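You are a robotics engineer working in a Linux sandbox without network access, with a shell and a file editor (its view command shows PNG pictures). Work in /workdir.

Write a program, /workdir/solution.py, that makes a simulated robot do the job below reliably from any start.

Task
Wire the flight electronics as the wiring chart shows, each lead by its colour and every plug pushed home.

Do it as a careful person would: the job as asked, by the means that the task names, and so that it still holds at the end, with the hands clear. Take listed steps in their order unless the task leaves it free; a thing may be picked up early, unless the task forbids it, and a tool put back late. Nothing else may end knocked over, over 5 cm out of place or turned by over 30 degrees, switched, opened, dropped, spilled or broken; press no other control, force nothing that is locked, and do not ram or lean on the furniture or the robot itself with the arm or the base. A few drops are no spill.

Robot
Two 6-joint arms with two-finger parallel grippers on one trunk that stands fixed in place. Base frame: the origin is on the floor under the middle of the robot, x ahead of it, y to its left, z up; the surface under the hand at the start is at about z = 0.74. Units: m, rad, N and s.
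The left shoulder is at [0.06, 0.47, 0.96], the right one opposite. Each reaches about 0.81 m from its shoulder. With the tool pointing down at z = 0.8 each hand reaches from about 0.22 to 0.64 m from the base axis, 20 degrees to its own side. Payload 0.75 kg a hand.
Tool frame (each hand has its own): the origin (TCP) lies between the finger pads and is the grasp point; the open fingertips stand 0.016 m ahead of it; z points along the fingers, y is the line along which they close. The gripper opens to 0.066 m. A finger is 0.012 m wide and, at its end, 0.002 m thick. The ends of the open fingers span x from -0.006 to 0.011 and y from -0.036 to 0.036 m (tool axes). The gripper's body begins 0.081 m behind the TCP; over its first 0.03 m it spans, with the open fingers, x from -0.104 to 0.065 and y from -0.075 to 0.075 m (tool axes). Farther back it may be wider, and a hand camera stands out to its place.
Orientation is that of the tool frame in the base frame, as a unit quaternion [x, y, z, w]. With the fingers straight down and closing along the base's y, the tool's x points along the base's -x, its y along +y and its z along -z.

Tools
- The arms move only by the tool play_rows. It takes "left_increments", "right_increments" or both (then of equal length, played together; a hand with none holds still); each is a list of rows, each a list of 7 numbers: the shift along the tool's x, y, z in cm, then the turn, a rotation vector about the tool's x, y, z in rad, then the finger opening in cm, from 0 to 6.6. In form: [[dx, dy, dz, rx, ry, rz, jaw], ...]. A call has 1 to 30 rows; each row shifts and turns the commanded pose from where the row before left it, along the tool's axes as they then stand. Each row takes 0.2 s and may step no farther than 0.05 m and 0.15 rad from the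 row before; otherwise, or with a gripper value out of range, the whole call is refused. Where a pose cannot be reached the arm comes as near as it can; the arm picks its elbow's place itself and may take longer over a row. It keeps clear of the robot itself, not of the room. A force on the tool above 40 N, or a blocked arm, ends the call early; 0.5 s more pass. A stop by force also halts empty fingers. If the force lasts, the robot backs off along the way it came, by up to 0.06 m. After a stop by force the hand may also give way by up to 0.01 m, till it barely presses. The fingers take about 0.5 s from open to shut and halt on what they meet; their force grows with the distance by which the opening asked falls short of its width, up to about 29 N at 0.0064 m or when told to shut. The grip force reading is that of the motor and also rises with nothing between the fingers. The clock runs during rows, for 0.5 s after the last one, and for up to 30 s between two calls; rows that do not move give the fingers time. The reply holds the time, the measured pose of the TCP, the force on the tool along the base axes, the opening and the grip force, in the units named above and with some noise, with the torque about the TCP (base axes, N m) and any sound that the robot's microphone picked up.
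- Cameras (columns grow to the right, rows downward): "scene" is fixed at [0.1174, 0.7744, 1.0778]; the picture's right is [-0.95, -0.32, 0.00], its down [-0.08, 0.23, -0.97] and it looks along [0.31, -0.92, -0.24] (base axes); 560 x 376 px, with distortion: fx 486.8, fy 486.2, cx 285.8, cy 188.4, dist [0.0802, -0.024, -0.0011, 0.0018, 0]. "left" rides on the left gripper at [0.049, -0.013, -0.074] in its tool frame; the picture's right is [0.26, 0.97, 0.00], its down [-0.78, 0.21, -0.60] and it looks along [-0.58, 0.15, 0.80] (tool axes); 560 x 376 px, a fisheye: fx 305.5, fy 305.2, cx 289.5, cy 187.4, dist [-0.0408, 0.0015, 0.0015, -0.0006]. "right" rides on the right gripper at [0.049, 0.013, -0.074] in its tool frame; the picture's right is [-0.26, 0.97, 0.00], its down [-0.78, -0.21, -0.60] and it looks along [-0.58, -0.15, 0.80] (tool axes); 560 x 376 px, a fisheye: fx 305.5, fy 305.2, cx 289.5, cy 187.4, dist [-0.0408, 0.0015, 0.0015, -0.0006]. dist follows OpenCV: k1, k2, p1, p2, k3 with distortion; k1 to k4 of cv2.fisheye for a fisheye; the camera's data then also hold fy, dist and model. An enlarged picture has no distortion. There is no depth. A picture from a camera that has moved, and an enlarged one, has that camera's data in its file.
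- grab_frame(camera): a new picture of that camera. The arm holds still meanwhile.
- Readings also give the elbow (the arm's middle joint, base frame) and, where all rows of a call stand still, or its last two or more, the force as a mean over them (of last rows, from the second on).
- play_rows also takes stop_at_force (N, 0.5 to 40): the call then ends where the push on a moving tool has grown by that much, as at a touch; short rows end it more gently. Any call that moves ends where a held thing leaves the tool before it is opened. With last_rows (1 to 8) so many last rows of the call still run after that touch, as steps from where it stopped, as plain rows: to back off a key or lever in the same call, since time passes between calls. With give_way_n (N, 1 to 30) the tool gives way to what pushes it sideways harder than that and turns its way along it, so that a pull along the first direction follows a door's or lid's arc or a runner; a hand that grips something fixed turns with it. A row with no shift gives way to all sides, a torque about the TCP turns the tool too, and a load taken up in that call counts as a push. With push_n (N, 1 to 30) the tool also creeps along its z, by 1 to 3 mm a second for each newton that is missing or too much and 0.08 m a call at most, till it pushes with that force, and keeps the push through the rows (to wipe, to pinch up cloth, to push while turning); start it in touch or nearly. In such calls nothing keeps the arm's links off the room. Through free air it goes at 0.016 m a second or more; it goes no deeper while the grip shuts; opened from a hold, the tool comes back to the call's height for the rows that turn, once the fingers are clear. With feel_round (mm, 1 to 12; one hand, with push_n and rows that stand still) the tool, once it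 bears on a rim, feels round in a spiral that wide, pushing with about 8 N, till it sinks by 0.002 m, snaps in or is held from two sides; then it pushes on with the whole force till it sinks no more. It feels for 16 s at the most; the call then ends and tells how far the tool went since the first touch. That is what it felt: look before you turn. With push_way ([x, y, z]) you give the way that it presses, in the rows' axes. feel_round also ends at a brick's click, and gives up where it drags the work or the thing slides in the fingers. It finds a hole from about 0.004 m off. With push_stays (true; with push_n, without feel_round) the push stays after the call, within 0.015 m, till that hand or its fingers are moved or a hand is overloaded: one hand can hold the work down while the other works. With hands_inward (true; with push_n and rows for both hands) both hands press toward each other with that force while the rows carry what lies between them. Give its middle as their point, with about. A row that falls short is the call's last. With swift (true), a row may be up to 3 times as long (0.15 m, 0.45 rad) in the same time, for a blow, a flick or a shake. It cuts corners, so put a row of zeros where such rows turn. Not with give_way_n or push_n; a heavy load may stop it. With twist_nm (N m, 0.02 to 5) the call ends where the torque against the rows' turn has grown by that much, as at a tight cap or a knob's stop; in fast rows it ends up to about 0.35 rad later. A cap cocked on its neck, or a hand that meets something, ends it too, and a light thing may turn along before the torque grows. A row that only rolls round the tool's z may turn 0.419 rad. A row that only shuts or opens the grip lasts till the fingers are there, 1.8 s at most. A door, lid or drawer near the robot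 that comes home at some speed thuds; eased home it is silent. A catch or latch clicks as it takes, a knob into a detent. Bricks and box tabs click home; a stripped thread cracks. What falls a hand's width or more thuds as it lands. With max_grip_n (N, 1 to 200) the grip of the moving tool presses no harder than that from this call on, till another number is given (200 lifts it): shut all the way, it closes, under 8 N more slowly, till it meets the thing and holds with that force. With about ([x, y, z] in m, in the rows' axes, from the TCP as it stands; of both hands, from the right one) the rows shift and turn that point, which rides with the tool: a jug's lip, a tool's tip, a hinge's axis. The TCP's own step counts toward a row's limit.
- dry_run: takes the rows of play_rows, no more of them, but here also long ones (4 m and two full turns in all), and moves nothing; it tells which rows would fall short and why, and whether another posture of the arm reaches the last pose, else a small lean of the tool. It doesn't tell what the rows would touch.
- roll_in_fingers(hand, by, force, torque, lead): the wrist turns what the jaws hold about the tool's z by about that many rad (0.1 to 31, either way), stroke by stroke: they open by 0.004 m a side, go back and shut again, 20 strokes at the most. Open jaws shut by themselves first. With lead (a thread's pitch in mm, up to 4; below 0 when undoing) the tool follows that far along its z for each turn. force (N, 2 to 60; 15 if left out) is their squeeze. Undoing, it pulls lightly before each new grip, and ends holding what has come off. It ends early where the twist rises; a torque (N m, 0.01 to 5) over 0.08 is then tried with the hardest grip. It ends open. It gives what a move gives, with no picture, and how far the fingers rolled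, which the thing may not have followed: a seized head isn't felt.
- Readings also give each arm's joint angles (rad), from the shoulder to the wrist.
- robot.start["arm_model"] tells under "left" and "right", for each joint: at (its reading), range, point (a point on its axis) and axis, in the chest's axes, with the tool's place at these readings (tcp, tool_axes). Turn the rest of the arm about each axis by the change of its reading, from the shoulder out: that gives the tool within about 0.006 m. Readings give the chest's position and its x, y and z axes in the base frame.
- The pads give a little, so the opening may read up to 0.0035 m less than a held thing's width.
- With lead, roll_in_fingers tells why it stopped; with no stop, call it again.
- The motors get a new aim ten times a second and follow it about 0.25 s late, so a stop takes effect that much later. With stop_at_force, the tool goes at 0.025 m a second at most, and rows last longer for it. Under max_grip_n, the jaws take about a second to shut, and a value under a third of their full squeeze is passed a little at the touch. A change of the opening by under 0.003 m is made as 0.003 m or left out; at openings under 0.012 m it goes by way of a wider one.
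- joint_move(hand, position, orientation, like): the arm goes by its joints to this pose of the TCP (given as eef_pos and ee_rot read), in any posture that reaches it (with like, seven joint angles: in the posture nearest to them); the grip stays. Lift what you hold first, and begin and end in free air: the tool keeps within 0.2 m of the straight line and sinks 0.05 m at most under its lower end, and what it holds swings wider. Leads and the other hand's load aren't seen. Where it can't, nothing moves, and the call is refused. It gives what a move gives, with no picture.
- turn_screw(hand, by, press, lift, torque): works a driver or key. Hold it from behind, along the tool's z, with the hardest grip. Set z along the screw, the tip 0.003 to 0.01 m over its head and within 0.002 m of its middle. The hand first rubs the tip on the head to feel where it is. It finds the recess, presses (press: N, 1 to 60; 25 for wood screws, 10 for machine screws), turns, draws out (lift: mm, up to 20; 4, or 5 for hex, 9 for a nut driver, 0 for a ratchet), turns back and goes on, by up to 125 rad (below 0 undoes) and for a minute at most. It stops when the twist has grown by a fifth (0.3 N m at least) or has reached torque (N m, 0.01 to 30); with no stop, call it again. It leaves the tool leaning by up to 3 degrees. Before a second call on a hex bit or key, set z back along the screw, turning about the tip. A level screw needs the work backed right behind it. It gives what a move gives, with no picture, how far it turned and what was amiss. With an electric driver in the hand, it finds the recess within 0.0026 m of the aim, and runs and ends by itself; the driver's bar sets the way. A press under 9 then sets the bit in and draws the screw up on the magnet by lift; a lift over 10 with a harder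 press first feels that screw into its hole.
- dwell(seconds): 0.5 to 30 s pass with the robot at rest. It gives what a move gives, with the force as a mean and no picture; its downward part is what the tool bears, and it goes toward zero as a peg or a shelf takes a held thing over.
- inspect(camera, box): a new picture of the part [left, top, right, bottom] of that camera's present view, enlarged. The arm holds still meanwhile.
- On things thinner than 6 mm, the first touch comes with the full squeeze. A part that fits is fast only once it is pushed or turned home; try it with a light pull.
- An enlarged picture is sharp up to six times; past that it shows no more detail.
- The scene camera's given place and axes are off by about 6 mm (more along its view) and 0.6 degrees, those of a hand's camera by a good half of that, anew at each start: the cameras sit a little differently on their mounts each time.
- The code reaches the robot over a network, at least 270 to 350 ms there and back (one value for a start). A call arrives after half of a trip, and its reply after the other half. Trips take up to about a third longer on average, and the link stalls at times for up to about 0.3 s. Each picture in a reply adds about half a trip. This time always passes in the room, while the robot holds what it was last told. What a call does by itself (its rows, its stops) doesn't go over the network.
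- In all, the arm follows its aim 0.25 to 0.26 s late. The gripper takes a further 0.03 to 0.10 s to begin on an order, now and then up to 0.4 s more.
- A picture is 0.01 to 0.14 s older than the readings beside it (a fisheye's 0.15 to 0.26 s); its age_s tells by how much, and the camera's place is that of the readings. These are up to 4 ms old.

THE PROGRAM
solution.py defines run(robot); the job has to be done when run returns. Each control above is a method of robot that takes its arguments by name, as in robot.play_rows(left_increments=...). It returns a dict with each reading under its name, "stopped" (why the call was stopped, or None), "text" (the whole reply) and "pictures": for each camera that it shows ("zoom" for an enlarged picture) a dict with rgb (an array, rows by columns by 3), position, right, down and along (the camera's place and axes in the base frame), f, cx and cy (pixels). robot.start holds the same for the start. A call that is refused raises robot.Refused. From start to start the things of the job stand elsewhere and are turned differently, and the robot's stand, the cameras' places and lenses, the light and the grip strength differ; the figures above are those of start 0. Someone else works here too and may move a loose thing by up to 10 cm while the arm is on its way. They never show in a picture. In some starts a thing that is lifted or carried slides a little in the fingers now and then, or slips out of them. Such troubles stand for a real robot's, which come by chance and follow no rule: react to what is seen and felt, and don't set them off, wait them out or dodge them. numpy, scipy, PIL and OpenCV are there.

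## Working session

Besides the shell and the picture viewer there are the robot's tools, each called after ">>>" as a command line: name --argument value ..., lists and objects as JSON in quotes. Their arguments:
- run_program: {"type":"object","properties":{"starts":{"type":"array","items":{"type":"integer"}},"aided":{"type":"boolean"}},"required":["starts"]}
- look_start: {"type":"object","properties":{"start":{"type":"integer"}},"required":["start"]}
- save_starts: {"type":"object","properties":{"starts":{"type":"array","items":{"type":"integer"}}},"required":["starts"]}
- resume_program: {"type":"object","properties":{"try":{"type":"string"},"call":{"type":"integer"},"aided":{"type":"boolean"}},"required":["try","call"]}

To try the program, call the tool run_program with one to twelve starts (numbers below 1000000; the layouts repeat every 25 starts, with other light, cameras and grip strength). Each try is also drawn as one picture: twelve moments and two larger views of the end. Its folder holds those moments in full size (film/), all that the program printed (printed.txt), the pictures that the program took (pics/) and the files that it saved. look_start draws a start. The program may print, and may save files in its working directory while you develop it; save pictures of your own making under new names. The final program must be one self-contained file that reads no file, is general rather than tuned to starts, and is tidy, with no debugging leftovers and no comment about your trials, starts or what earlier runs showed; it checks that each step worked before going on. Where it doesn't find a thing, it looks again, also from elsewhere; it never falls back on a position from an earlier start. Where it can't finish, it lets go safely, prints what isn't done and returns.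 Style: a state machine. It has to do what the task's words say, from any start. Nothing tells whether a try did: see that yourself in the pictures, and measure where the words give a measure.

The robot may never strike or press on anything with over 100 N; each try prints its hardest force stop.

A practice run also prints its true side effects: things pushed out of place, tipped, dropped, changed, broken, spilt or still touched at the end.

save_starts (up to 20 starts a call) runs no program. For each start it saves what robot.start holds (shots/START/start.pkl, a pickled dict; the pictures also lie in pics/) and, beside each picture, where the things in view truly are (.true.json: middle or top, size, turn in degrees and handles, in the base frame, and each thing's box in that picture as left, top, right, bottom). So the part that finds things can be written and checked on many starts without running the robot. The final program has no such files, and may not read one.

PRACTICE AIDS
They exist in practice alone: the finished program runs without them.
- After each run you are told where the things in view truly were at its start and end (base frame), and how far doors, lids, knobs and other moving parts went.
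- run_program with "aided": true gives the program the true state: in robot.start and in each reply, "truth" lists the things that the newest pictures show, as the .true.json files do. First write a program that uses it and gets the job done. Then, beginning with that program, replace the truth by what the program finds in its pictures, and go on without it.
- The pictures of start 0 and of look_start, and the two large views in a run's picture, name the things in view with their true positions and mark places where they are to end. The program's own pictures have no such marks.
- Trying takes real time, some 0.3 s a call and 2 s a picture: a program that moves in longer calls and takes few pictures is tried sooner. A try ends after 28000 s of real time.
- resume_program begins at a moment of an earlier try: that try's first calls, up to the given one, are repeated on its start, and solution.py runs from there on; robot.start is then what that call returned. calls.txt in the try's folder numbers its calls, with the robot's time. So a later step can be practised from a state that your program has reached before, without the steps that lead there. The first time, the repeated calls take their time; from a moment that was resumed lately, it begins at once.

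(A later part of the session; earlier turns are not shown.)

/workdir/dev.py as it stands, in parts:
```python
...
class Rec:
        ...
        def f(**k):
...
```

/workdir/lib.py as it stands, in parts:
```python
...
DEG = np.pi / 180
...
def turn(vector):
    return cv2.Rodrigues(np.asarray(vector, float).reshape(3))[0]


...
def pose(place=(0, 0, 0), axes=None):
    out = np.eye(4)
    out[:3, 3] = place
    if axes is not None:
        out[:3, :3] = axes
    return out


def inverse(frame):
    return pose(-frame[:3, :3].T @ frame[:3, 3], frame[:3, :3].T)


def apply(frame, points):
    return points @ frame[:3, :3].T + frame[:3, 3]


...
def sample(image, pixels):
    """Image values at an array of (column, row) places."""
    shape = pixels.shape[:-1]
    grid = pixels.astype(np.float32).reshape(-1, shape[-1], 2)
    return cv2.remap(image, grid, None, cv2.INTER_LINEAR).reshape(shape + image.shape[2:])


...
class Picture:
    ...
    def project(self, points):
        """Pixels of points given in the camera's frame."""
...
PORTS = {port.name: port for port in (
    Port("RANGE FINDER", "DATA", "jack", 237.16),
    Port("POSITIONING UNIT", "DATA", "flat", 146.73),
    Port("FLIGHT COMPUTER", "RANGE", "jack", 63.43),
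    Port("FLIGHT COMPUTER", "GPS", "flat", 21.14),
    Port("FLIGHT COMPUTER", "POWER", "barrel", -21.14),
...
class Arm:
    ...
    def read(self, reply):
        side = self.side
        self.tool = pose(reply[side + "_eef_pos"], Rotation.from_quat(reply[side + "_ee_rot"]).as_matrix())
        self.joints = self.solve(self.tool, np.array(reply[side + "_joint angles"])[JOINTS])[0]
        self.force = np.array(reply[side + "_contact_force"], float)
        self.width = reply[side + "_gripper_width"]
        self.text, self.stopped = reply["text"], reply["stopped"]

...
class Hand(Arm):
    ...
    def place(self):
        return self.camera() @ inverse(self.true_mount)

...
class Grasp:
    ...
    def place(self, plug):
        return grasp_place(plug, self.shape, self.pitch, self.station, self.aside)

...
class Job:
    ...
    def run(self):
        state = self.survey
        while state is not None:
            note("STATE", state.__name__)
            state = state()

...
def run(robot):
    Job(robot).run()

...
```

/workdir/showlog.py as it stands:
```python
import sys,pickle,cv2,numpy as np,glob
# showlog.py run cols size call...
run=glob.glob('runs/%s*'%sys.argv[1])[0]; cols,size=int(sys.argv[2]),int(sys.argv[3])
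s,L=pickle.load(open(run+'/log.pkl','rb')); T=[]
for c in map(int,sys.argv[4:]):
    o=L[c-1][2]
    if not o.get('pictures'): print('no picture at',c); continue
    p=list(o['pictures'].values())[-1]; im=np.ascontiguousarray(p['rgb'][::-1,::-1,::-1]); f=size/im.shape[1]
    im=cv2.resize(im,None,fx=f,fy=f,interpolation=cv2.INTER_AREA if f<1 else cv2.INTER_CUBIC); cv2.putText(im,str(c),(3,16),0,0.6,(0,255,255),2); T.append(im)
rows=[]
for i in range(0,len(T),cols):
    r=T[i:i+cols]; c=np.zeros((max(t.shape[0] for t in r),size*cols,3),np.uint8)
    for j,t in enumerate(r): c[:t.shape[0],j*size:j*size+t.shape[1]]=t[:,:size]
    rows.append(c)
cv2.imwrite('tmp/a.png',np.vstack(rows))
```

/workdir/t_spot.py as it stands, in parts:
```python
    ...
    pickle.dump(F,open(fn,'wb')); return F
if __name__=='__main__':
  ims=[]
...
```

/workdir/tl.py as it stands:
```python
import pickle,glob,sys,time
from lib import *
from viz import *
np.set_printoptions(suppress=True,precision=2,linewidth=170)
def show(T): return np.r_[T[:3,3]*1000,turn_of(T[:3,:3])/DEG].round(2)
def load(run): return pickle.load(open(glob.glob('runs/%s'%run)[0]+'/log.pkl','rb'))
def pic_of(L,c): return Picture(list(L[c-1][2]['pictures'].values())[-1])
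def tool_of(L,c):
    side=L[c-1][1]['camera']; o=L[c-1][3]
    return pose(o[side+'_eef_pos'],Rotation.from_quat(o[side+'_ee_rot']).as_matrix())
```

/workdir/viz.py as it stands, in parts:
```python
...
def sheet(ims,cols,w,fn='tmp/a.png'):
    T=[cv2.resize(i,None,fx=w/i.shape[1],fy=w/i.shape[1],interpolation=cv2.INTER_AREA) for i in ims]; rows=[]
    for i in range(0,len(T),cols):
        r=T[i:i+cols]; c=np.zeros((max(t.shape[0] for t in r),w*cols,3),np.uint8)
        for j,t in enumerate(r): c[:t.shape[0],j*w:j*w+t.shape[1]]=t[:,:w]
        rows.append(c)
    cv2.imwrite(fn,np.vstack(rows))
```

```bash
cd /workdir && cat > tr.sh <<'E'
#!/bin/bash
awk -v a=$2 -v b=$3 '$1>=a && $1<=b' runs/$1/trace.txt | grep -vE "STATE|rooms|${4:-zzzz}" | cut -c1-${5:-150}; echo
E
chmod +x tr.sh; ./tr.sh 019_start1 134 151 fix; ./tr.sh 019_start5 28 42 fix;  ./tr.sh 019_start2 218 231 fix; ./tr.sh 019_start1 170 183 fix
```

```text
134 held [-13.3 -0.2 17.4 0.4 -167.5 0.4] 0.80 tip [-42.4 -11.7 0.2 -1.0 -1.8 -1.7]
136 held [-13.2 -0.3 17.1 0.7 -167.1 0.4] 0.65 tip [-10.5 1.6 -0.4 0.5 0.5 -0.1]
137 near [-3.7 -0.1 -0.5 0.5 0.4 -0.1]
138 poke [-0.5 0.1 -0.2 0.5 0.5 -0.1] [-14.1 -9.9 1.3]
139 probe 5 [0.3 -0.3 -0.1 0.4 0.7 0.3] [-15.3 -7.1 1.6]
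140 held [-13.1 -0.3 17.3 0.6 -165.9 0.4] 0.73 tip [0.6 -0.3 -0.4 0.4 1.7 0.3]
141 push 8 [1.2 -0.4 -0.2 0.4 1.6 0.4] [-16.9 -5.5 0.4] [18.7 -17.8 5.5]
142 push 11 [2.1 -0.5 -0.3 0.5 1.6 0.4] [-19.1 -5.9 1.4] [24.9 -25.0 7.8]
143 push 14 [4.1 -0.3 -0.1 0.7 1.5 0.3] [-9.9 2.8 -0.3] [30.3 -32.4 10.0]
144 push 17 [4.5 -0.6 -0.2 0.4 1.7 0.4] [-28.2 -6.2 -0.5] [38.0 -39.9 12.2]
145 push 20 [5.0 -0.7 -0.1 0.5 1.7 0.4] [-24.6 -0.5 1.2] [44.2 -47.4 14.3]
146 push 23 [5.2 -0.8 -0.0 0.6 1.6 0.1] [-31.6 -6.4 1.5] [49.2 -51.4 17.0]
147 push 26 [7.2 -0.8 0.8 0.7 1.4 0.1] [-36.6 -10.1 -1.9] [49.7 -50.0 19.4]
148 push 29 [11.7 -0.4 1.9 1.0 1.1 -0.0] [-35.7 -10.3 -2.2] [49.5 -49.1 21.1]
149   TEXT t=258 stopped in row 1 (right hand): the force on the tool passed its limit at 40 N (the readings are from after the stop); the commanded p
149 push 32 [13.5 0.4 2.5 1.1 1.2 -0.6] [6.6 6.9 2.7] [0.0 0.0 0.0]
151 held [-13.1 -0.3 17.3 0.6 -165.9 0.4] 0.35 tip [13.4 -0.5 2.4 0.8 1.0 -0.6]

29 held [-15.6 0.7 19.9 0.1 -164.7 -0.3] 0.81 tip [-9.9 -1.9 -0.6 -0.6 -0.0 0.2]
30 near [-5.0 -0.0 0.2 -0.6 -0.0 0.2]
31 poke [0.0 0.4 -0.8 -0.5 0.1 0.3] [-10.3 12.1 2.3]
32 probe 5 [1.0 1.2 -0.8 -0.5 0.1 0.5] [-6.7 2.9 0.6]
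33 held [-15.4 0.7 19.7 -0.2 -164.1 -0.3] 0.82 tip [0.5 1.1 -0.4 -0.6 0.3 0.7]
34 push 8 [0.8 0.8 -0.8 -0.7 0.4 0.4] [-9.8 0.4 -0.2] [28.6 22.8 5.1]
35 push 11 [1.7 0.5 -0.6 -0.6 0.3 -0.1] [-11.6 0.8 -2.1] [37.7 31.6 7.6]
36 push 14 [3.4 0.7 0.7 -0.7 0.2 -0.1] [-23.2 11.4 -3.2] [46.1 40.4 8.9]
37 push 17 [5.2 0.6 1.4 -0.6 0.2 0.1] [-19.7 3.0 -2.4] [53.6 47.2 10.2]
38 push 20 [6.3 0.5 1.4 -0.6 0.3 0.2] [-33.3 16.7 0.3] [56.5 45.5 13.2]
39 push 23 [6.5 0.2 1.4 -0.7 0.3 0.0] [-34.0 17.3 1.6] [59.6 44.0 16.1]
40   TEXT t=67 stopped in row 1 (left hand): the force on the tool passed its limit at 40 N (the readings are from after the stop); the commanded pose
40 push 26 [6.6 0.3 1.1 -0.7 0.3 0.4] [7.8 -11.4 3.1] [0.0 0.0 0.0]
42 held [-14.9 0.7 20.7 -0.2 -160.9 -0.3] 0.89 tip [6.8 0.2 -0.6 -0.6 3.4 0.5]

218 near [-5.1 -0.3 -1.2 -0.3 0.1 0.1]
219 poke [0.3 -0.2 -1.3 -0.4 0.1 0.2] [-13.0 -7.2 2.1]
220 probe 5 [0.8 -0.4 -1.2 -0.4 0.2 0.1] [-10.9 -4.3 -0.1]
221 held [-14.3 -0.2 19.7 -1.1 -166.7 -0.2] 0.86 tip [0.8 -0.1 -0.6 -0.1 1.2 -0.1]
222 push 8 [0.9 0.0 -0.8 -0.2 1.2 0.1] [-10.9 -1.2 -1.0] [17.5 -13.3 7.4]
223 push 11 [1.3 -0.2 -0.8 -0.1 1.3 0.2] [-19.4 -6.1 -0.9] [22.6 -18.5 10.3]
224 push 14 [2.5 -0.4 -0.5 -0.1 1.3 0.1] [-19.2 -3.8 -1.9] [27.1 -24.1 13.0]
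225 push 17 [2.9 -0.6 0.1 -0.2 1.4 -0.0] [-25.0 -4.3 -2.4] [32.9 -29.8 15.2]
226 push 20 [3.5 -0.6 0.1 -0.2 1.4 0.1] [-24.4 -1.7 -3.5] [38.1 -35.6 17.5]
227 push 23 [4.0 -0.5 1.0 -0.2 1.5 0.1] [-32.7 -3.9 -2.2] [43.0 -41.7 18.9]
228 push 26 [4.4 -0.6 1.1 -0.0 1.4 -0.5] [-31.5 -3.4 0.4] [48.2 -48.0 20.6]
229   TEXT t=369 stopped in row 1 (right hand): the force on the tool passed its limit at 40 N (the readings are from after the stop); the commanded p
229 push 29 [4.7 0.0 1.2 -0.1 1.3 -0.5] [0.6 0.6 1.9] [0.0 0.0 0.0]
231 held [-13.2 -0.2 21.1 -1.0 -161.0 -0.1] 0.88 tip [3.9 0.1 -0.6 0.1 6.9 -0.5]

171 held [-12.3 -0.0 25.0 -0.3 -166.2 0.5] 0.85 tip [-12.2 -0.7 -0.6 0.4 0.7 -0.3]
172 near [-3.7 0.1 -0.6 0.3 0.7 -0.3]
173 poke [0.1 0.2 0.7 0.3 0.7 -0.3] [-11.0 -0.7 4.0]
174 probe 5 [1.2 -0.0 0.6 0.3 0.7 -0.2] [-9.8 0.6 2.4]
175 held [-12.2 -0.0 24.9 -0.3 -166.1 0.8] 0.86 tip [1.0 -0.0 0.6 0.4 0.8 -0.3]
176 push 8 [1.7 0.0 0.6 0.4 0.6 -0.3] [-16.0 -1.0 2.0] [7.7 -4.1 3.1]
177 push 11 [3.2 -0.1 0.7 0.4 0.6 -0.4] [-22.4 -1.1 3.0] [9.8 -4.6 5.3]
178 push 14 [4.1 -0.3 0.5 0.4 0.6 -0.3] [-23.1 -1.0 5.6] [13.3 -5.0 7.7]
179 push 17 [5.9 -0.1 1.6 0.3 0.2 -0.3] [-26.8 -1.1 6.3] [15.4 -5.9 9.1]
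180 push 20 [11.7 0.2 3.2 0.5 -0.4 -0.1] [-24.5 -0.9 3.2] [14.5 -6.7 9.4]
181   TEXT t=309 stopped in row 1 (right hand): the force on the tool passed its limit at 40 N (the readings are from after the stop); the commanded p
181 push 23 [16.2 1.2 6.1 0.7 -1.0 -0.1] [0.4 0.3 1.8] [0.0 0.0 0.0]
183 held [-12.2 -0.0 24.9 -0.3 -166.1 0.8] 0.00 tip [16.1 1.3 6.1 0.7 -0.9 -0.0]
```

```bash
cd /workdir && cat > ps.py <<'E'
# push table: depth/z per force step
import sys,re,glob,numpy as np
T=[]
for d in sorted(glob.glob('runs/%s*'%sys.argv[1])):
    cur=None
    for l in open(d+'/trace.txt'):
        w=l.split()
        if len(w)<2: continue
        n,k=w[0],w[1]; v=[np.array(x.split(),float) for x in re.findall(r'\[([-\d. ]*)\]',l)]
        if k=='=====': port=w[2][0]+' '+w[3][:3]+w[-1][:3]
        elif k=='grasp': g=w[2][0]+w[4]
        elif k=='near': cur=dict(name=d[-2:]+' '+port+' '+g,steps=[],end='',ref=None); T.append(cur)
        elif cur is None: continue
        elif k=='probe': cur['z0']=v[0][2]; cur['steps'].append((5,v[0][0],v[0][2]))
        elif k=='held' and cur['ref'] is None and cur['steps']: cur['ref']=v[1][2]-cur['z0']; cur['p0']=v[1][4]
        elif k=='held' and cur['steps']: cur['end']+=' pitch %.0f>%.0f'%(cur['p0'],v[1][4]); cur=None
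        elif k=='push': cur['steps'].append((int(w[2]),v[0][0],v[0][2]-(cur['ref'] or 0)))
        elif k=='TEXT': cur['end']+=' snap' if 'snap' in l else ' STOP'
        elif k=='missed': cur['end']+=' miss'; cur=None
T.sort(key=lambda c:c['name'][3:])
for c in T:
    if len(c['steps'])>1: print(c['name'],' '.join('%.1f/%+.1f'%s[1:] for s in c['steps'][::1 if len(sys.argv)>2 else 2]),'|',c['steps'][-1][0],c['end'])
for P in range(5,30,3):
    z=[s[2] for c in T for s in c['steps'] if s[0]==P]; print(P,'%.1f(%.1f)'%(np.mean(z),np.std(z)) if z else '',end='; ')
E
python3 ps.py 019
```

```text
t5 b FLIGPS l25 1.3/-0.5 2.9/-0.4 4.1/-0.6 | 20  snap pitch -0>0
t2 b FLIGPS l35 1.5/-0.1 4.2/-0.0 9.2/+0.2 | 17  snap pitch 0>1
t3 b FLIGPS l35 1.5/-1.2 2.3/-1.6 3.3/-1.3 5.0/-1.1 | 26  snap pitch -0>6
t1 b POSDAT l15 -0.2/-0.2 2.3/-0.3 3.5/-0.4 8.1/+0.0 | 23  snap pitch -1>-1
t3 b POSDAT l15 -0.1/-0.4 1.2/-0.8 3.3/-0.9 7.8/+0.0 | 23  snap pitch -0>1
t5 b POSDAT l15 -0.3/-0.0 1.9/-0.1 2.8/-0.1 | 20  snap pitch -0>-1
t2 b POSDAT l45 -0.1/-0.1 1.3/+0.1 | 14  miss
t2 b POSDAT l45 0.5/+0.4 2.5/+0.2 | 14  snap pitch -0>-0
t5 g FLIRAN l15 1.0/-0.8 1.7/-1.0 5.2/+1.0 6.5/+1.0 | 26  STOP pitch 0>3
t2 g FLIRAN l20 2.6/-0.3 6.5/+0.0 8.9/+0.1 | 20  snap pitch -1>-0
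t1 g FLIRAN l25 2.3/-0.6 6.3/-0.0 9.6/-0.3 | 20  snap pitch -1>-0
t3 g FLIRAN l25 0.7/-0.3 4.1/-0.8 8.2/+0.3 9.6/+0.5 | 26  STOP pitch -0>2
t1 g RANDAT l15 0.6/+0.0 2.1/+0.2 6.3/+1.6 11.4/+1.6 | 23  snap pitch -0>1
t2 g RANDAT l15 0.5/+0.4 4.7/+0.6 7.6/+0.4 | 20  snap pitch -0>-0
t3 g RANDAT l15 0.4/+0.3 4.7/+0.4 10.4/+0.7 | 17  snap pitch -1>-1
t5 g RANDAT l15 0.4/+0.3 4.6/+0.7 6.4/+0.5 7.1/+0.6 12.4/+1.0 | 29  snap pitch 0>1
t1 o POWV r15 -0.5/+0.2 2.4/+0.7 3.7/+1.1 4.4/+1.9 14.9/+6.1 | 32  STOP pitch 1>-0
t2 o POWV r15 0.8/-1.2 1.3/-1.4 2.9/-0.5 4.0/+0.4 4.7/+0.6 | 29  STOP pitch 1>7
t3 o POWV r15 -0.6/+0.1 1.2/+0.0 4.5/-0.2 9.0/+1.1 | 23  snap pitch -0>2
t5 o POWV r15 0.1/-0.5 3.7/-0.8 4.7/-0.6 7.8/+0.3 | 26  snap pitch -0>2
t1 o VIDPOW r15 0.3/-0.2 3.1/-0.5 4.7/-0.1 9.1/+1.6 | 23  snap pitch -1>-0
t2 o VIDPOW r15 0.0/-0.7 1.4/-1.1 4.5/-1.5 5.4/-1.1 7.5/-0.6 | 29  STOP pitch 1>3
t5 o VIDPOW r25 0.1/-0.2 1.4/+0.2 5.1/+1.6 9.7/+1.8 | 23  snap pitch 0>4
t5 r FLIPOW r20 0.5/-0.2 1.7/-0.6 | 14  miss
t5 r FLIPOW r20 1.4/+0.1 3.5/-0.2 9.0/+0.0 | 17  snap pitch 1>1
t2 r FLIPOW r25 0.7/-0.6 2.6/-1.3 4.9/-1.4 | 20  snap pitch 0>1
t3 r FLIPOW r30 1.2/-0.3 3.0/-0.1 3.9/-0.3 8.4/+0.2 | 23  snap pitch 0>1
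t1 r POWV r15 0.3/-0.1 2.1/+0.0 4.5/+0.1 5.2/+0.3 11.7/+2.2 | 32  STOP pitch 2>1
t2 r POWV r15 0.5/-1.0 3.2/-1.4 4.6/-1.8 | 20  snap pitch 0>2
t3 r POWV r15 0.6/-0.2 1.4/-0.1 | 14  miss
t3 r POWV r15 1.0/-0.4 2.4/-0.4 4.3/+0.4 5.4/+0.8 9.1/+1.7 | 29  snap pitch 1>1
t5 r POWV r15 0.4/-0.5 1.4/-0.6 4.7/+0.9 8.3/+1.3 | 26  snap pitch -1>0
t1 w SURVID r15 1.2/+0.6 3.2/+0.7 5.9/+1.6 16.2/+6.1 | 23  STOP pitch 1>-1
t1 w SURVID r15 0.6/+0.9 1.7/+1.1 3.9/+0.8 | 20  snap pitch -0>-0
t2 w SURVID r15 1.2/-0.1 2.8/-0.7 7.2/-0.5 | 17  snap pitch -0>-0
t3 w SURVID r15 0.4/-0.0 1.8/-0.1 4.0/-0.2 | 20  snap pitch -1>-1
t5 w SURVID r15 0.0/+0.5 1.7/+0.4 3.5/+0.1 5.1/-0.1 | 26  snap pitch -0>-0
t1 w VIDVID r15 -0.2/-1.2 1.0/-0.8 | 14  miss
t1 w VIDVID r15 -0.0/+0.7 1.4/+0.6 4.5/+0.7 | 20  snap pitch -2>-3
t3 w VIDVID r15 0.3/+0.3 2.0/+0.2 4.7/+0.1 | 20  snap pitch 0>-0
t5 w VIDVID r15 0.6/+0.5 3.8/+0.0 8.6/+0.1 | 17  snap pitch 1>-0
t5 y FLILIN r15 1.6/-0.7 4.8/-0.6 6.0/-0.5 11.3/+1.4 | 23  snap pitch -3>0
t2 y FLILIN r20 -0.7/-0.6 0.2/-1.3 | 14  miss
t2 y FLILIN r20 -0.5/-0.9 0.1/-1.3 | 14  miss
t2 y FLILIN r20 2.4/-0.7 3.5/-1.5 3.9/-1.8 | 20  STOP pitch -4>-5
t3 y FLILIN r25 0.5/-0.1 6.1/-0.2 11.0/-0.2 | 17  snap pitch -1>-1
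t1 y VIDLIN r15 0.8/+0.1 4.2/+0.2 6.0/+0.3 11.1/+1.0 | 23  snap pitch -1>0
t2 y VIDLIN r15 -0.7/-1.4 0.4/-1.3 | 14  miss
t2 y VIDLIN r15 1.1/-0.5 3.1/-0.5 6.7/+0.5 12.1/+0.4 | 23  snap pitch 0>0
t3 y VIDLIN r15 -0.3/+0.2 1.3/+0.4 5.5/+0.7 10.6/+1.1 | 23  snap pitch -1>-1
t5 y VIDLIN r15 1.4/-0.0 5.1/+0.0 7.8/+0.0 | 20  snap pitch -0>-1
5 0.4(3.5); 8 -0.3(0.7); 11 -0.3(0.7); 14 -0.1(0.7); 17 0.0(0.8); 20 0.2(0.9); 23 0.9(1.3); 26 0.9(0.7); 29 1.8(2.1); 
```

```bash
cd /workdir && cat > bias.py <<'E'
import sys,re,glob,numpy as np,collections
A=collections.defaultdict(list);B=collections.defaultdict(list)
for d in sorted(glob.glob('runs/%s*'%sys.argv[1])):
    snap=False;probe=None;pk=False
    for l in open(d+'/trace.txt'):
        w=l.split()
        if len(w)<2: continue
        k=w[1]; v=[np.array(x.split(),float) for x in re.findall(r'\[([-\d. ]*)\]',l)]
        if k=='=====': col=w[2]; snap=False
        elif k=='grasp': side=w[2]
        elif k=='probe': pk=True
        elif k=='TEXT' and 'snap' in l: snap=True
        elif k=='held' and pk: probe=v[1]; pk=False
        elif k=='held' and snap: A[col,side].append(v[1]); B[col,side].append(probe); snap=False
for k in A: print(k,len(A[k]),'home',np.median(A[k],0).round(1),'sd',np.std(A[k],0).round(1)[:3],'funnel',np.median(B[k],0).round(1)[:3],np.std(B[k],0).round(1)[1:3])
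E
python3 bias.py 019; ./tr.sh 019_start1 68 80; ./tr.sh 019_start1 107 113;  python3 showlog.py 019_start1 4 330 70 72 110 112 124 161 346 357
```

```text
('green', 'left') 6 home [11.8  0.   0.6 -0.6 -0.1 -0.4] sd [0.7 0.1 0.5] funnel [0.8 0.  0.3] [0.2 0.5]
('blue', 'left') 7 home [ 8.3  0.4 -0.1 -0.3  0.5  0.1] sd [0.7 0.3 0.3] funnel [ 0.5  0.  -0.2] [0.5 0.2]
('white', 'right') 7 home [ 8.3 -0.2  0.4  0.3 -0.5  0.1] sd [0.2 0.2 0.1] funnel [0.5 0.4 0.6] [0.5 0.1]
('orange', 'right') 4 home [8.6 0.  0.1 0.  2.1 0.5] sd [0.1 0.1 0.8] funnel [-0.2 -0.1 -0.1] [0.1 0. ]
('yellow', 'right') 6 home [10.9 -0.2  0.3  0.2 -0.4  0.2] sd [0.2 0.1 0.1] funnel [ 1.1 -0.   0.2] [0.1 0.1]
('red', 'right') 6 home [ 8.6  0.  -0.2  0.3  1.3  0.8] sd [0.3 0.1 0.5] funnel [ 0.8 -0.2 -0.3] [0.1 0.2]
68 fix l 14.1 [-5.0 3.5 -3.5 0.6 -0.4 -2.9] 0.90 1.00
68 gap RANGE FINDER DATA [-0.4 9.7 -0.3 9.4 0.2 7.9] [0.4 0.2 -0.0 -0.1 -0.1 0.1]
68 ===== blue FLIGHT COMPUTER GPS
70 fix l 19.9 [-1.9 4.6 -1.4 1.5 -1.3 -2.5] 1.83 0.92
70 found [-41.1 204.1 2.2 0.5 -0.1 -6.0] 0.94
70 grasp left pitch 40 station 18 opening 30.5 aside -0.4 spare 10.4 
72 fix l 19.7 [-2.6 3.9 -1.9 1.4 -0.9 -2.5] 0.16 0.19
72 hover [-49.7 205.0 2.3 0.1 -0.6 -5.8] 0.21
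74 fix l 27.8 [-0.5 5.5 0.9 2.3 -1.4 -2.4] 1.87 0.94
74 found [-41.1 204.3 2.0 0.3 -0.0 -6.2] 0.98
74 grasp left pitch 40 station 18 opening 30.5 aside -0.4 spare 10.4 
76 fix l 19.8 [-1.6 4.6 -0.3 2.0 -1.0 -2.4] 0.23 0.28
76 hover [-45.0 204.3 2.2 43.4 1.6 -7.6] 0.37
78 fix l 27.9 [-0.9 4.0 -0.2 2.1 -1.0 -2.5] 1.84 0.92
78 found [-41.0 204.2 2.0 -0.1 0.2 -5.7] 0.98
78 grasp left pitch 35 station 18 opening 30.2 aside -0.5 spare 9.9 
80 fix l 19.0 [-1.6 3.8 -0.8 1.9 -0.8 -2.5] 0.18 0.26
80 hover [-1.3 203.3 -8.9 -29.5 -1.4 21.9] 0.29
80 ===== blue POSITIONING UNIT DATA

107 fix l 12.7 [-7.2 3.5 -3.8 1.1 -0.8 -2.6] 0.77 1.00
107 gap POSITIONING UNIT DATA [-0.2 9.7 -0.1 9.7 0.8 6.7] [0.2 0.8 -0.2 0.9 -0.8 -0.6]
107 ===== red FLIGHT COMPUTER POWER
110 fix r 23.6 [7.6 -2.6 -5.0 3.1 -1.9 4.0] 2.35 0.73
110 found [-42.2 -142.8 4.6 0.0 0.2 -18.5] 0.98
110 grasp right pitch 25 station 18 opening 26.2 aside 0.0 spare 19.4 
112 fix r 16.7 [5.8 -2.0 -3.8 2.5 -1.5 3.3] 0.15 0.64
112 hover [-42.2 -142.8 6.1 0.0 0.0 -18.5] 0.00
```

View /workdir/tmp/a.png

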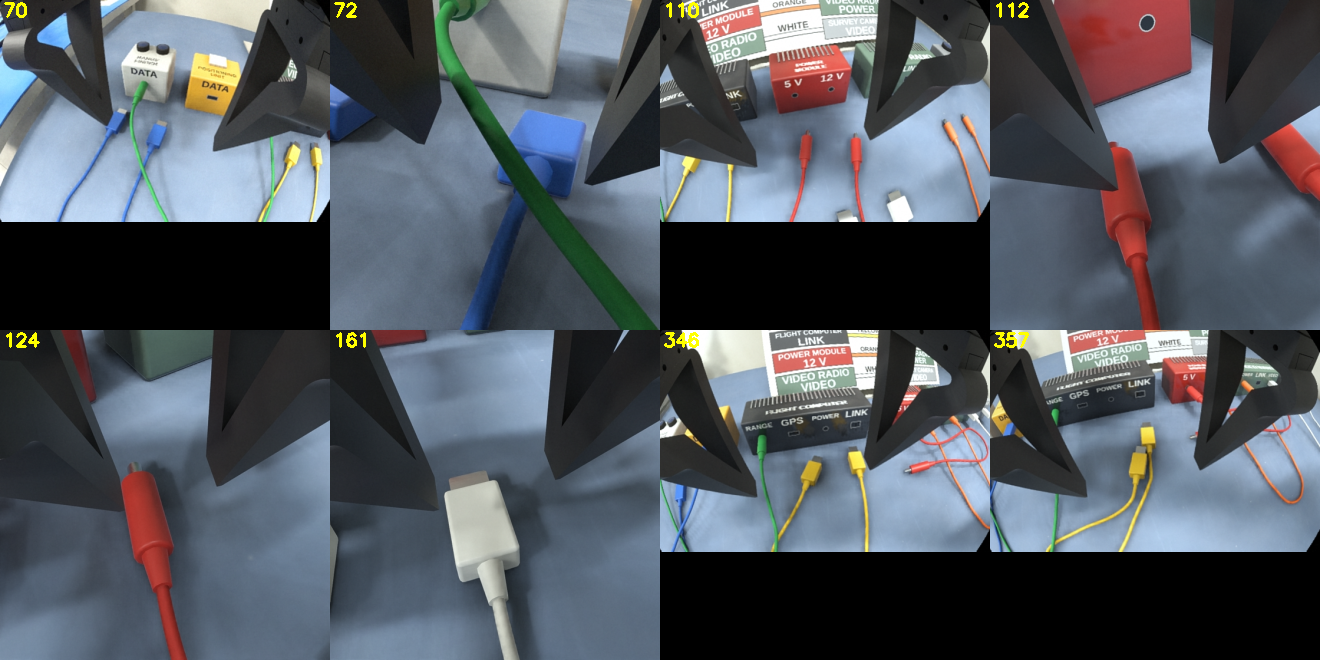

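```bash
cd /workdir && grep -h "pop" runs/019*/trace.txt | cut -c1-80; python3 - <<'E'
import pickle
for r,a,b in (('019_start5',258,305),('019_start3',309,335)):
    s,L=pickle.load(open('runs/%s/log.pkl'%r,'rb')); print(r,[(i+1,L[i][0][0]) for i in range(a,b) if L[i][0] in('grab_frame','inspect')])
E
python3 showlog.py 019_start5 3 440 208 235 262 279 305 357
```

```text
421   TEXT t=694  heard: pop
327   TEXT t=561  heard: pop
284   TEXT t=480  heard: pop
019_start5 [(260, 'i'), (262, 'g'), (264, 'i'), (271, 'g'), (273, 'g'), (275, 'g'), (277, 'g'), (279, 'g'), (281, 'i'), (285, 'i'), (287, 'i'), (291, 'i'), (299, 'i'), (303, 'i'), (305, 'g')]
019_start3 [(311, 'i'), (313, 'g'), (315, 'i'), (322, 'g'), (324, 'i'), (331, 'g'), (333, 'g'), (335, 'i')]
```

View /workdir/tmp/a.png

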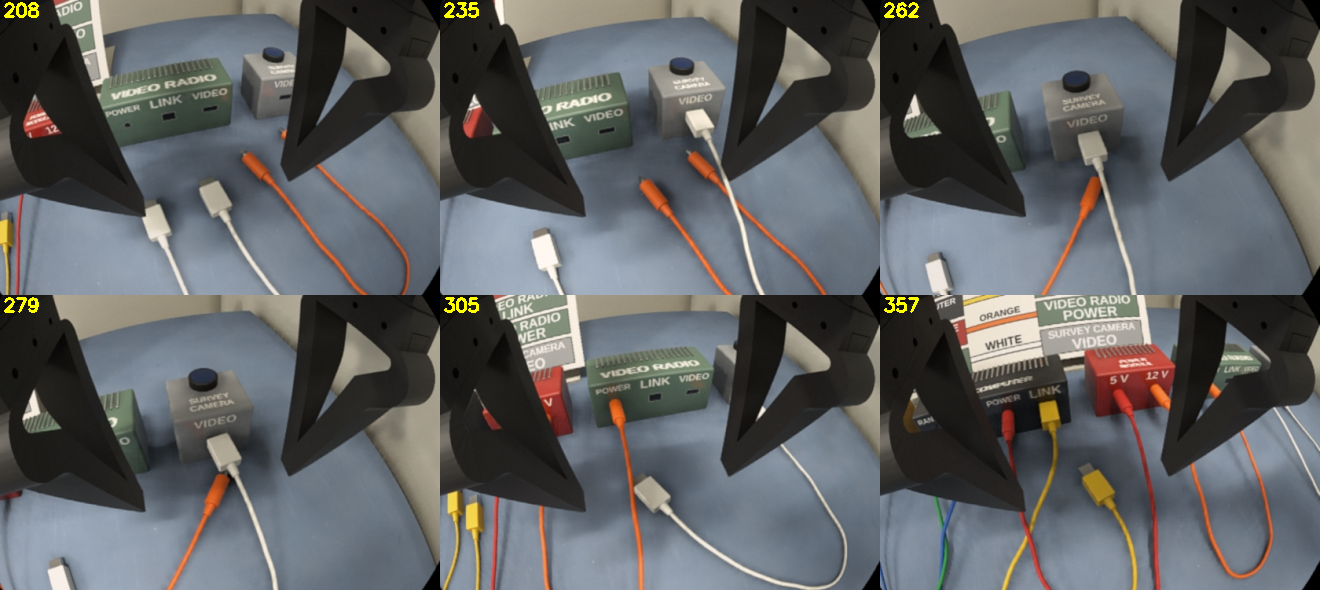

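```bash
cd /workdir && ls runs/019_start5/film | tr '\n' ' '; python3 -c "
from PIL import Image
im=Image.open('runs/019_start5/film.png'); print(im.size)"
```

```text
00_0s.png 01_23s.png 02_62s.png 03_91s.png 04_116s.png 05_149s.png 06_205s.png 07_256s.png 08_321s.png 09_404s.png 10_567s.png 11_636s.png (1280, 1000)
```

View /workdir/runs/019_start5/film.png

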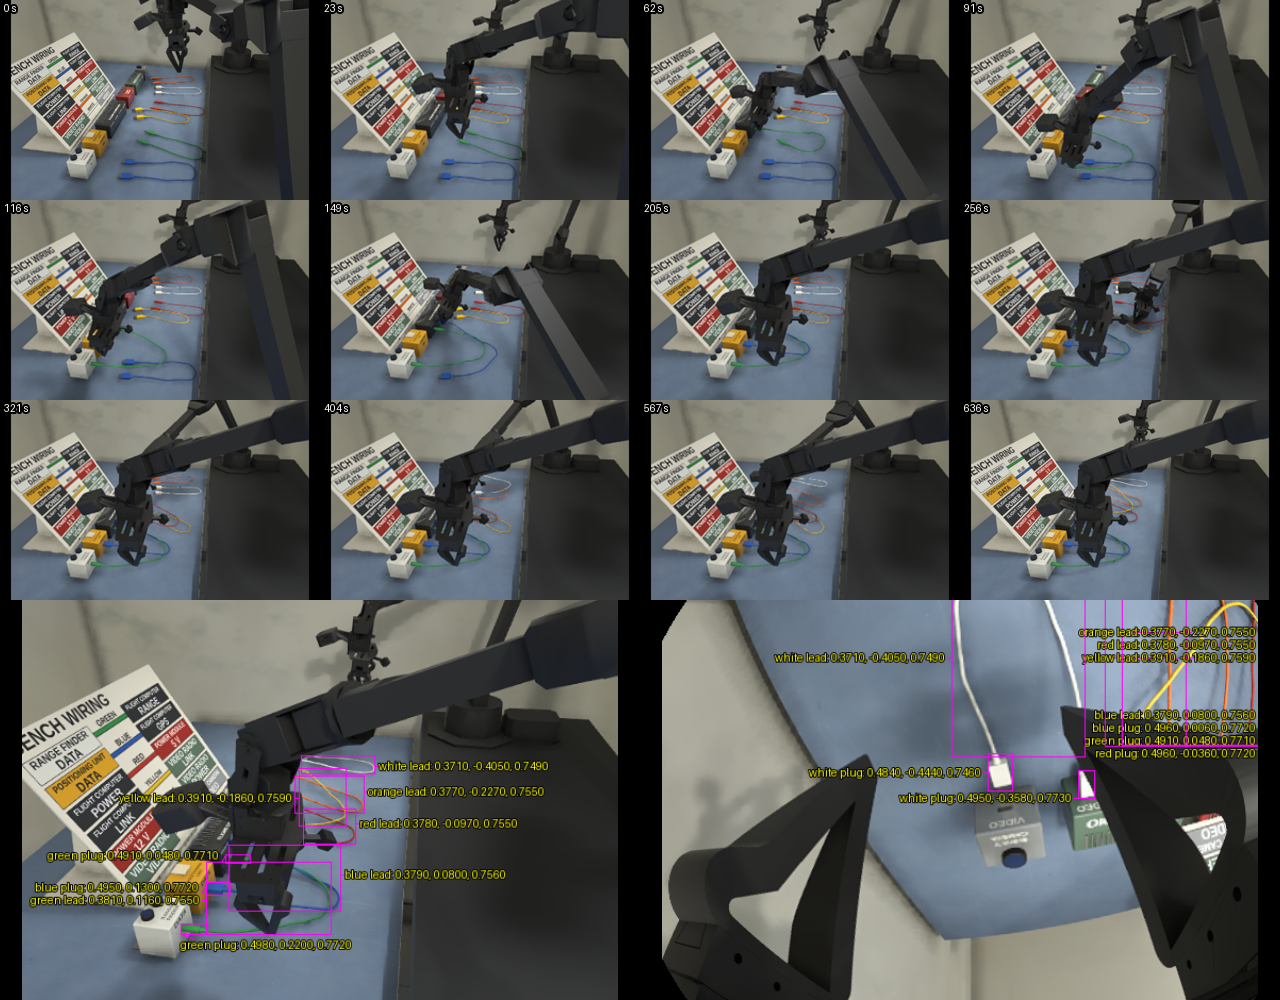

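```bash
cd /workdir && cat > bird.py <<'E'
# bird.py RUN:call ... -> bird's-eye views (x up, y left), grid 5 cm
from tl import *
import re
def bird(run,n,cell=0.0011):
    d=glob.glob('runs/%s*'%run)[0]; s,L=load(d[5:]); T=open(d+'/trace.txt').read()
    b=np.array(re.search(r'bench \[(.*?)\]',T).group(1).split(),float); bench=pose(b[:3]/1000,turn(b[3:]*DEG))
    e=np.array(re.search(r'^%d fix .*?\[(.*?)\]'%n,T,re.M).group(1).split(),float)
    p=pic_of(L,n); r=inverse(bench)@p.read; cam=pose(r[:3,3]+e[:3]/1000,r[:3,:3]@turn(e[3:]/57))
    y0=round(cam[1,3]/0.05)*0.05
    x,y=np.meshgrid(np.arange(0.02,-0.28,-cell),np.arange(y0+0.2,y0-0.2,-cell),indexing='ij')
    px=p.project(apply(inverse(cam),np.stack([x,y,0*x+0.003],-1))); im=np.ascontiguousarray(sample(p.rgb,px)[:,:,::-1].astype(np.uint8))
    for g in np.arange(0,-0.28,-0.05): im[int((0.02-g)/cell),::4]=0
    for g in np.arange(y0+0.15,y0-0.2,-0.05): c=int((y0+0.2-g)/cell); im[::4,c]=0; cv2.putText(im,'%d'%round(g*1000),(c-14,im.shape[0]-4),0,0.35,(0,255,255),1)
    for q in PORTS.values(): cv2.circle(im,(int((y0+0.2-q.place[1])/cell),int(0.02/cell)),3,(255,0,255),-1)
    cv2.putText(im,'%s:%d'%(run[-2:],n),(3,14),0,0.5,(0,255,255),1)
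    return im
if __name__=='__main__':
    ims=[bird(a.split(':')[0],int(a.split(':')[1])) for a in sys.argv[1:]]; sheet(ims,min(3,len(ims)),ims[0].shape[1])
E
python3 bird.py 019_start2:96 019_start3:100 019_start3:246 019_start3:263 019_start3:288 019_start3:313 019_start2:267 019_start2:350 019_start2:416
```

```text
(no output)
```

View /workdir/tmp/a.png

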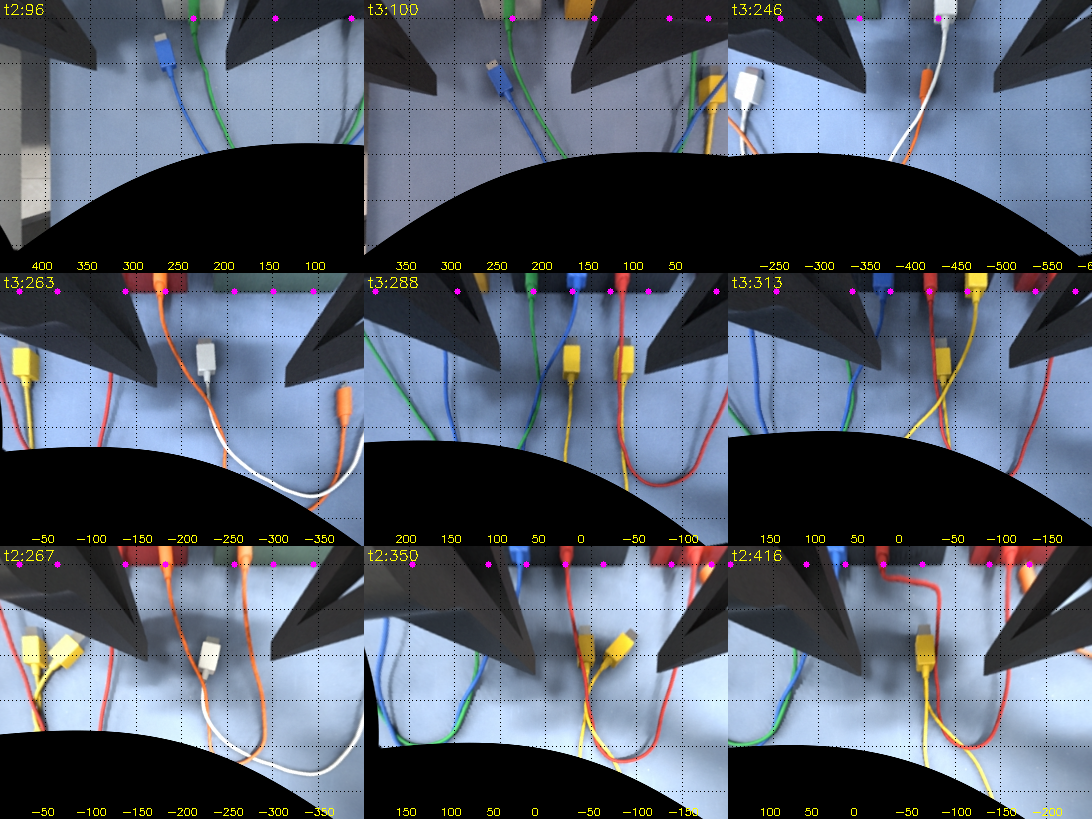

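```bash
cd /workdir; cat > gs.py <<'E'
import sys,re,glob,numpy as np
for d in sorted(glob.glob('runs/%s*'%sys.argv[1])):
    st=None; out=[]
    for l in open(d+'/trace.txt'):
        w=l.split()
        if len(w)<2: continue
        k=w[1]; v=[np.array(x.split(),float) for x in re.findall(r'\[([-\d. ]*)\]',l)]
        if k=='=====': col=w[2]
        elif k=='grasp': p=float(w[4]); sta=float(w[6]); side=w[2][0]
        elif k=='hover': hz=v[0][2]; hm=w[-1]
        elif k=='gripped': st=v[0]
        elif k=='held' and st is not None:
            a=np.radians(180-abs(v[0][4])); x,z=v[0][0]+sta*np.cos(a),v[0][2]-sta*np.sin(a)
            low=(18-z)*np.cos(np.radians(p))+(7.5-x)*np.sin(np.radians(p))
            out.append('%s%s%d hz%.0f m%.1f low%.1f x%.0f'%(col[0],side,p,hz,st[2],low,x)); st=None
    print(d[-2:],' | '.join(out))
E
python3 gs.py 019; python3 - <<'E'
import pickle
s,L=pickle.load(open('runs/019_start5/log.pkl','rb'))
print(L[283][2].keys()); print(L[283][2]['text'][-300:]); print(L[284][2].keys(), L[284][2]['text'][:300])
E
```

```text
t1 gl25 hz15 m-0.8 low5.4 x2 | gl15 hz8 m1.0 low3.9 x3 | bl15 hz8 m1.1 low3.9 x4 | rr15 hz8 m-0.1 low5.2 x4 | wr15 hz13 m0.0 low-1.7 x5 | wr15 hz5 m-0.7 low5.5 x4 | or15 hz6 m0.5 low4.4 x3 | or15 hz6 m0.8 low4.1 x3 | wr15 hz5 m0.9 low4.3 x7 | yr15 hz9 m-0.7 low6.6 x4
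t2 gl20 hz10 m-0.1 low5.0 x2 | gl15 hz8 m0.7 low4.5 x1 | bl35 hz6 m1.9 low4.0 x2 | bl45 hz6 m0.9 low4.8 x2 | rr25 hz8 m-0.2 low6.5 x1 | rr15 hz6 m-0.2 low6.1 x4 | wr15 hz7 m0.5 low3.5 x3 | or15 hz7 m0.6 low2.9 x3 | or15 hz6 m-0.1 low3.7 x3 | wr15 hz-1 m3.2 low1.2 x2 | wr15 hz11 m0.1 low5.8 x5 | yr20 hz10 m-0.8 low6.5 x3 | yr15 hz21 m0.1 low-2.5 x-0
t3 gl25 hz7 m0.6 low5.1 x4 | gl15 hz8 m1.2 low3.2 x5 | bl35 hz4 m-0.3 low5.3 x3 | bl15 hz5 m0.9 low3.0 x2 | rr30 hz6 m0.1 low5.4 x3 | rr15 hz6 m-1.3 low7.8 x2 | wr15 hz6 m1.0 low3.2 x3 | or15 hz7 m0.5 low6.4 x5 | wr15 hz6 m0.7 low3.8 x3 | yr25 hz7 m-1.3 low7.0 x3 | yr15 hz6 m1.0 low5.1 x3
t5 gl15 hz7 m-0.7 low4.1 x2 | gl15 hz5 m0.9 low2.1 x2 | bl25 hz7 m-0.6 low4.3 x3 | bl15 hz6 m1.1 low4.7 x4 | rr20 hz9 m0.3 low4.6 x3 | rr15 hz6 m-0.7 low5.7 x-1 | wr15 hz6 m1.5 low3.9 x3 | or15 hz6 m-0.6 low5.4 x3 | or25 hz6 m1.0 low4.2 x2 | wr15 hz8 m0.2 low4.1 x4 | yr15 hz8 m0.7 low5.1 x3 | yr15 hz6 m0.6 low4.3 x4
dict_keys(['stopped', 'text', 'clock', 'left_eef_pos', 'left_ee_rot', 'left_contact_force', 'left_mean force', 'left_torque', 'left_gripper_width', 'left_finger_force', 'left_joint angles', 'left_elbow', 'right_eef_pos', 'right_ee_rot', 'right_contact_force', 'right_mean force', 'right_torque', 'right_gripper_width', 'right_finger_force', 'right_joint angles', 'right_elbow', "right joints allow a turn about the tool's z of", 'chest position', 'chest axes', 'heard', 'stops so far', 'pictures'])
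s: [0.588, 0.4, 0.0, 2.114, -0.714, 0.367, 1.241]
right_elbow: [0.2029, -0.375, 1.2131]
right joints allow a turn about the tool's z of: [1.745, -4.189]
chest position: [0.0, -0.0, 0.9599]
chest axes: [[1.0, 0.0, 0.0], [0.0, 1.0, 0.0], [0.0, 0.0, 1.0]]
heard: pop
stops so far: 2, the hardest at 45 N
dict_keys(['stopped', 'text', '2.81 times; it has an f, cx and cy of its own', 'pictures']) 2.81 times; it has an f, cx and cy of its own
```

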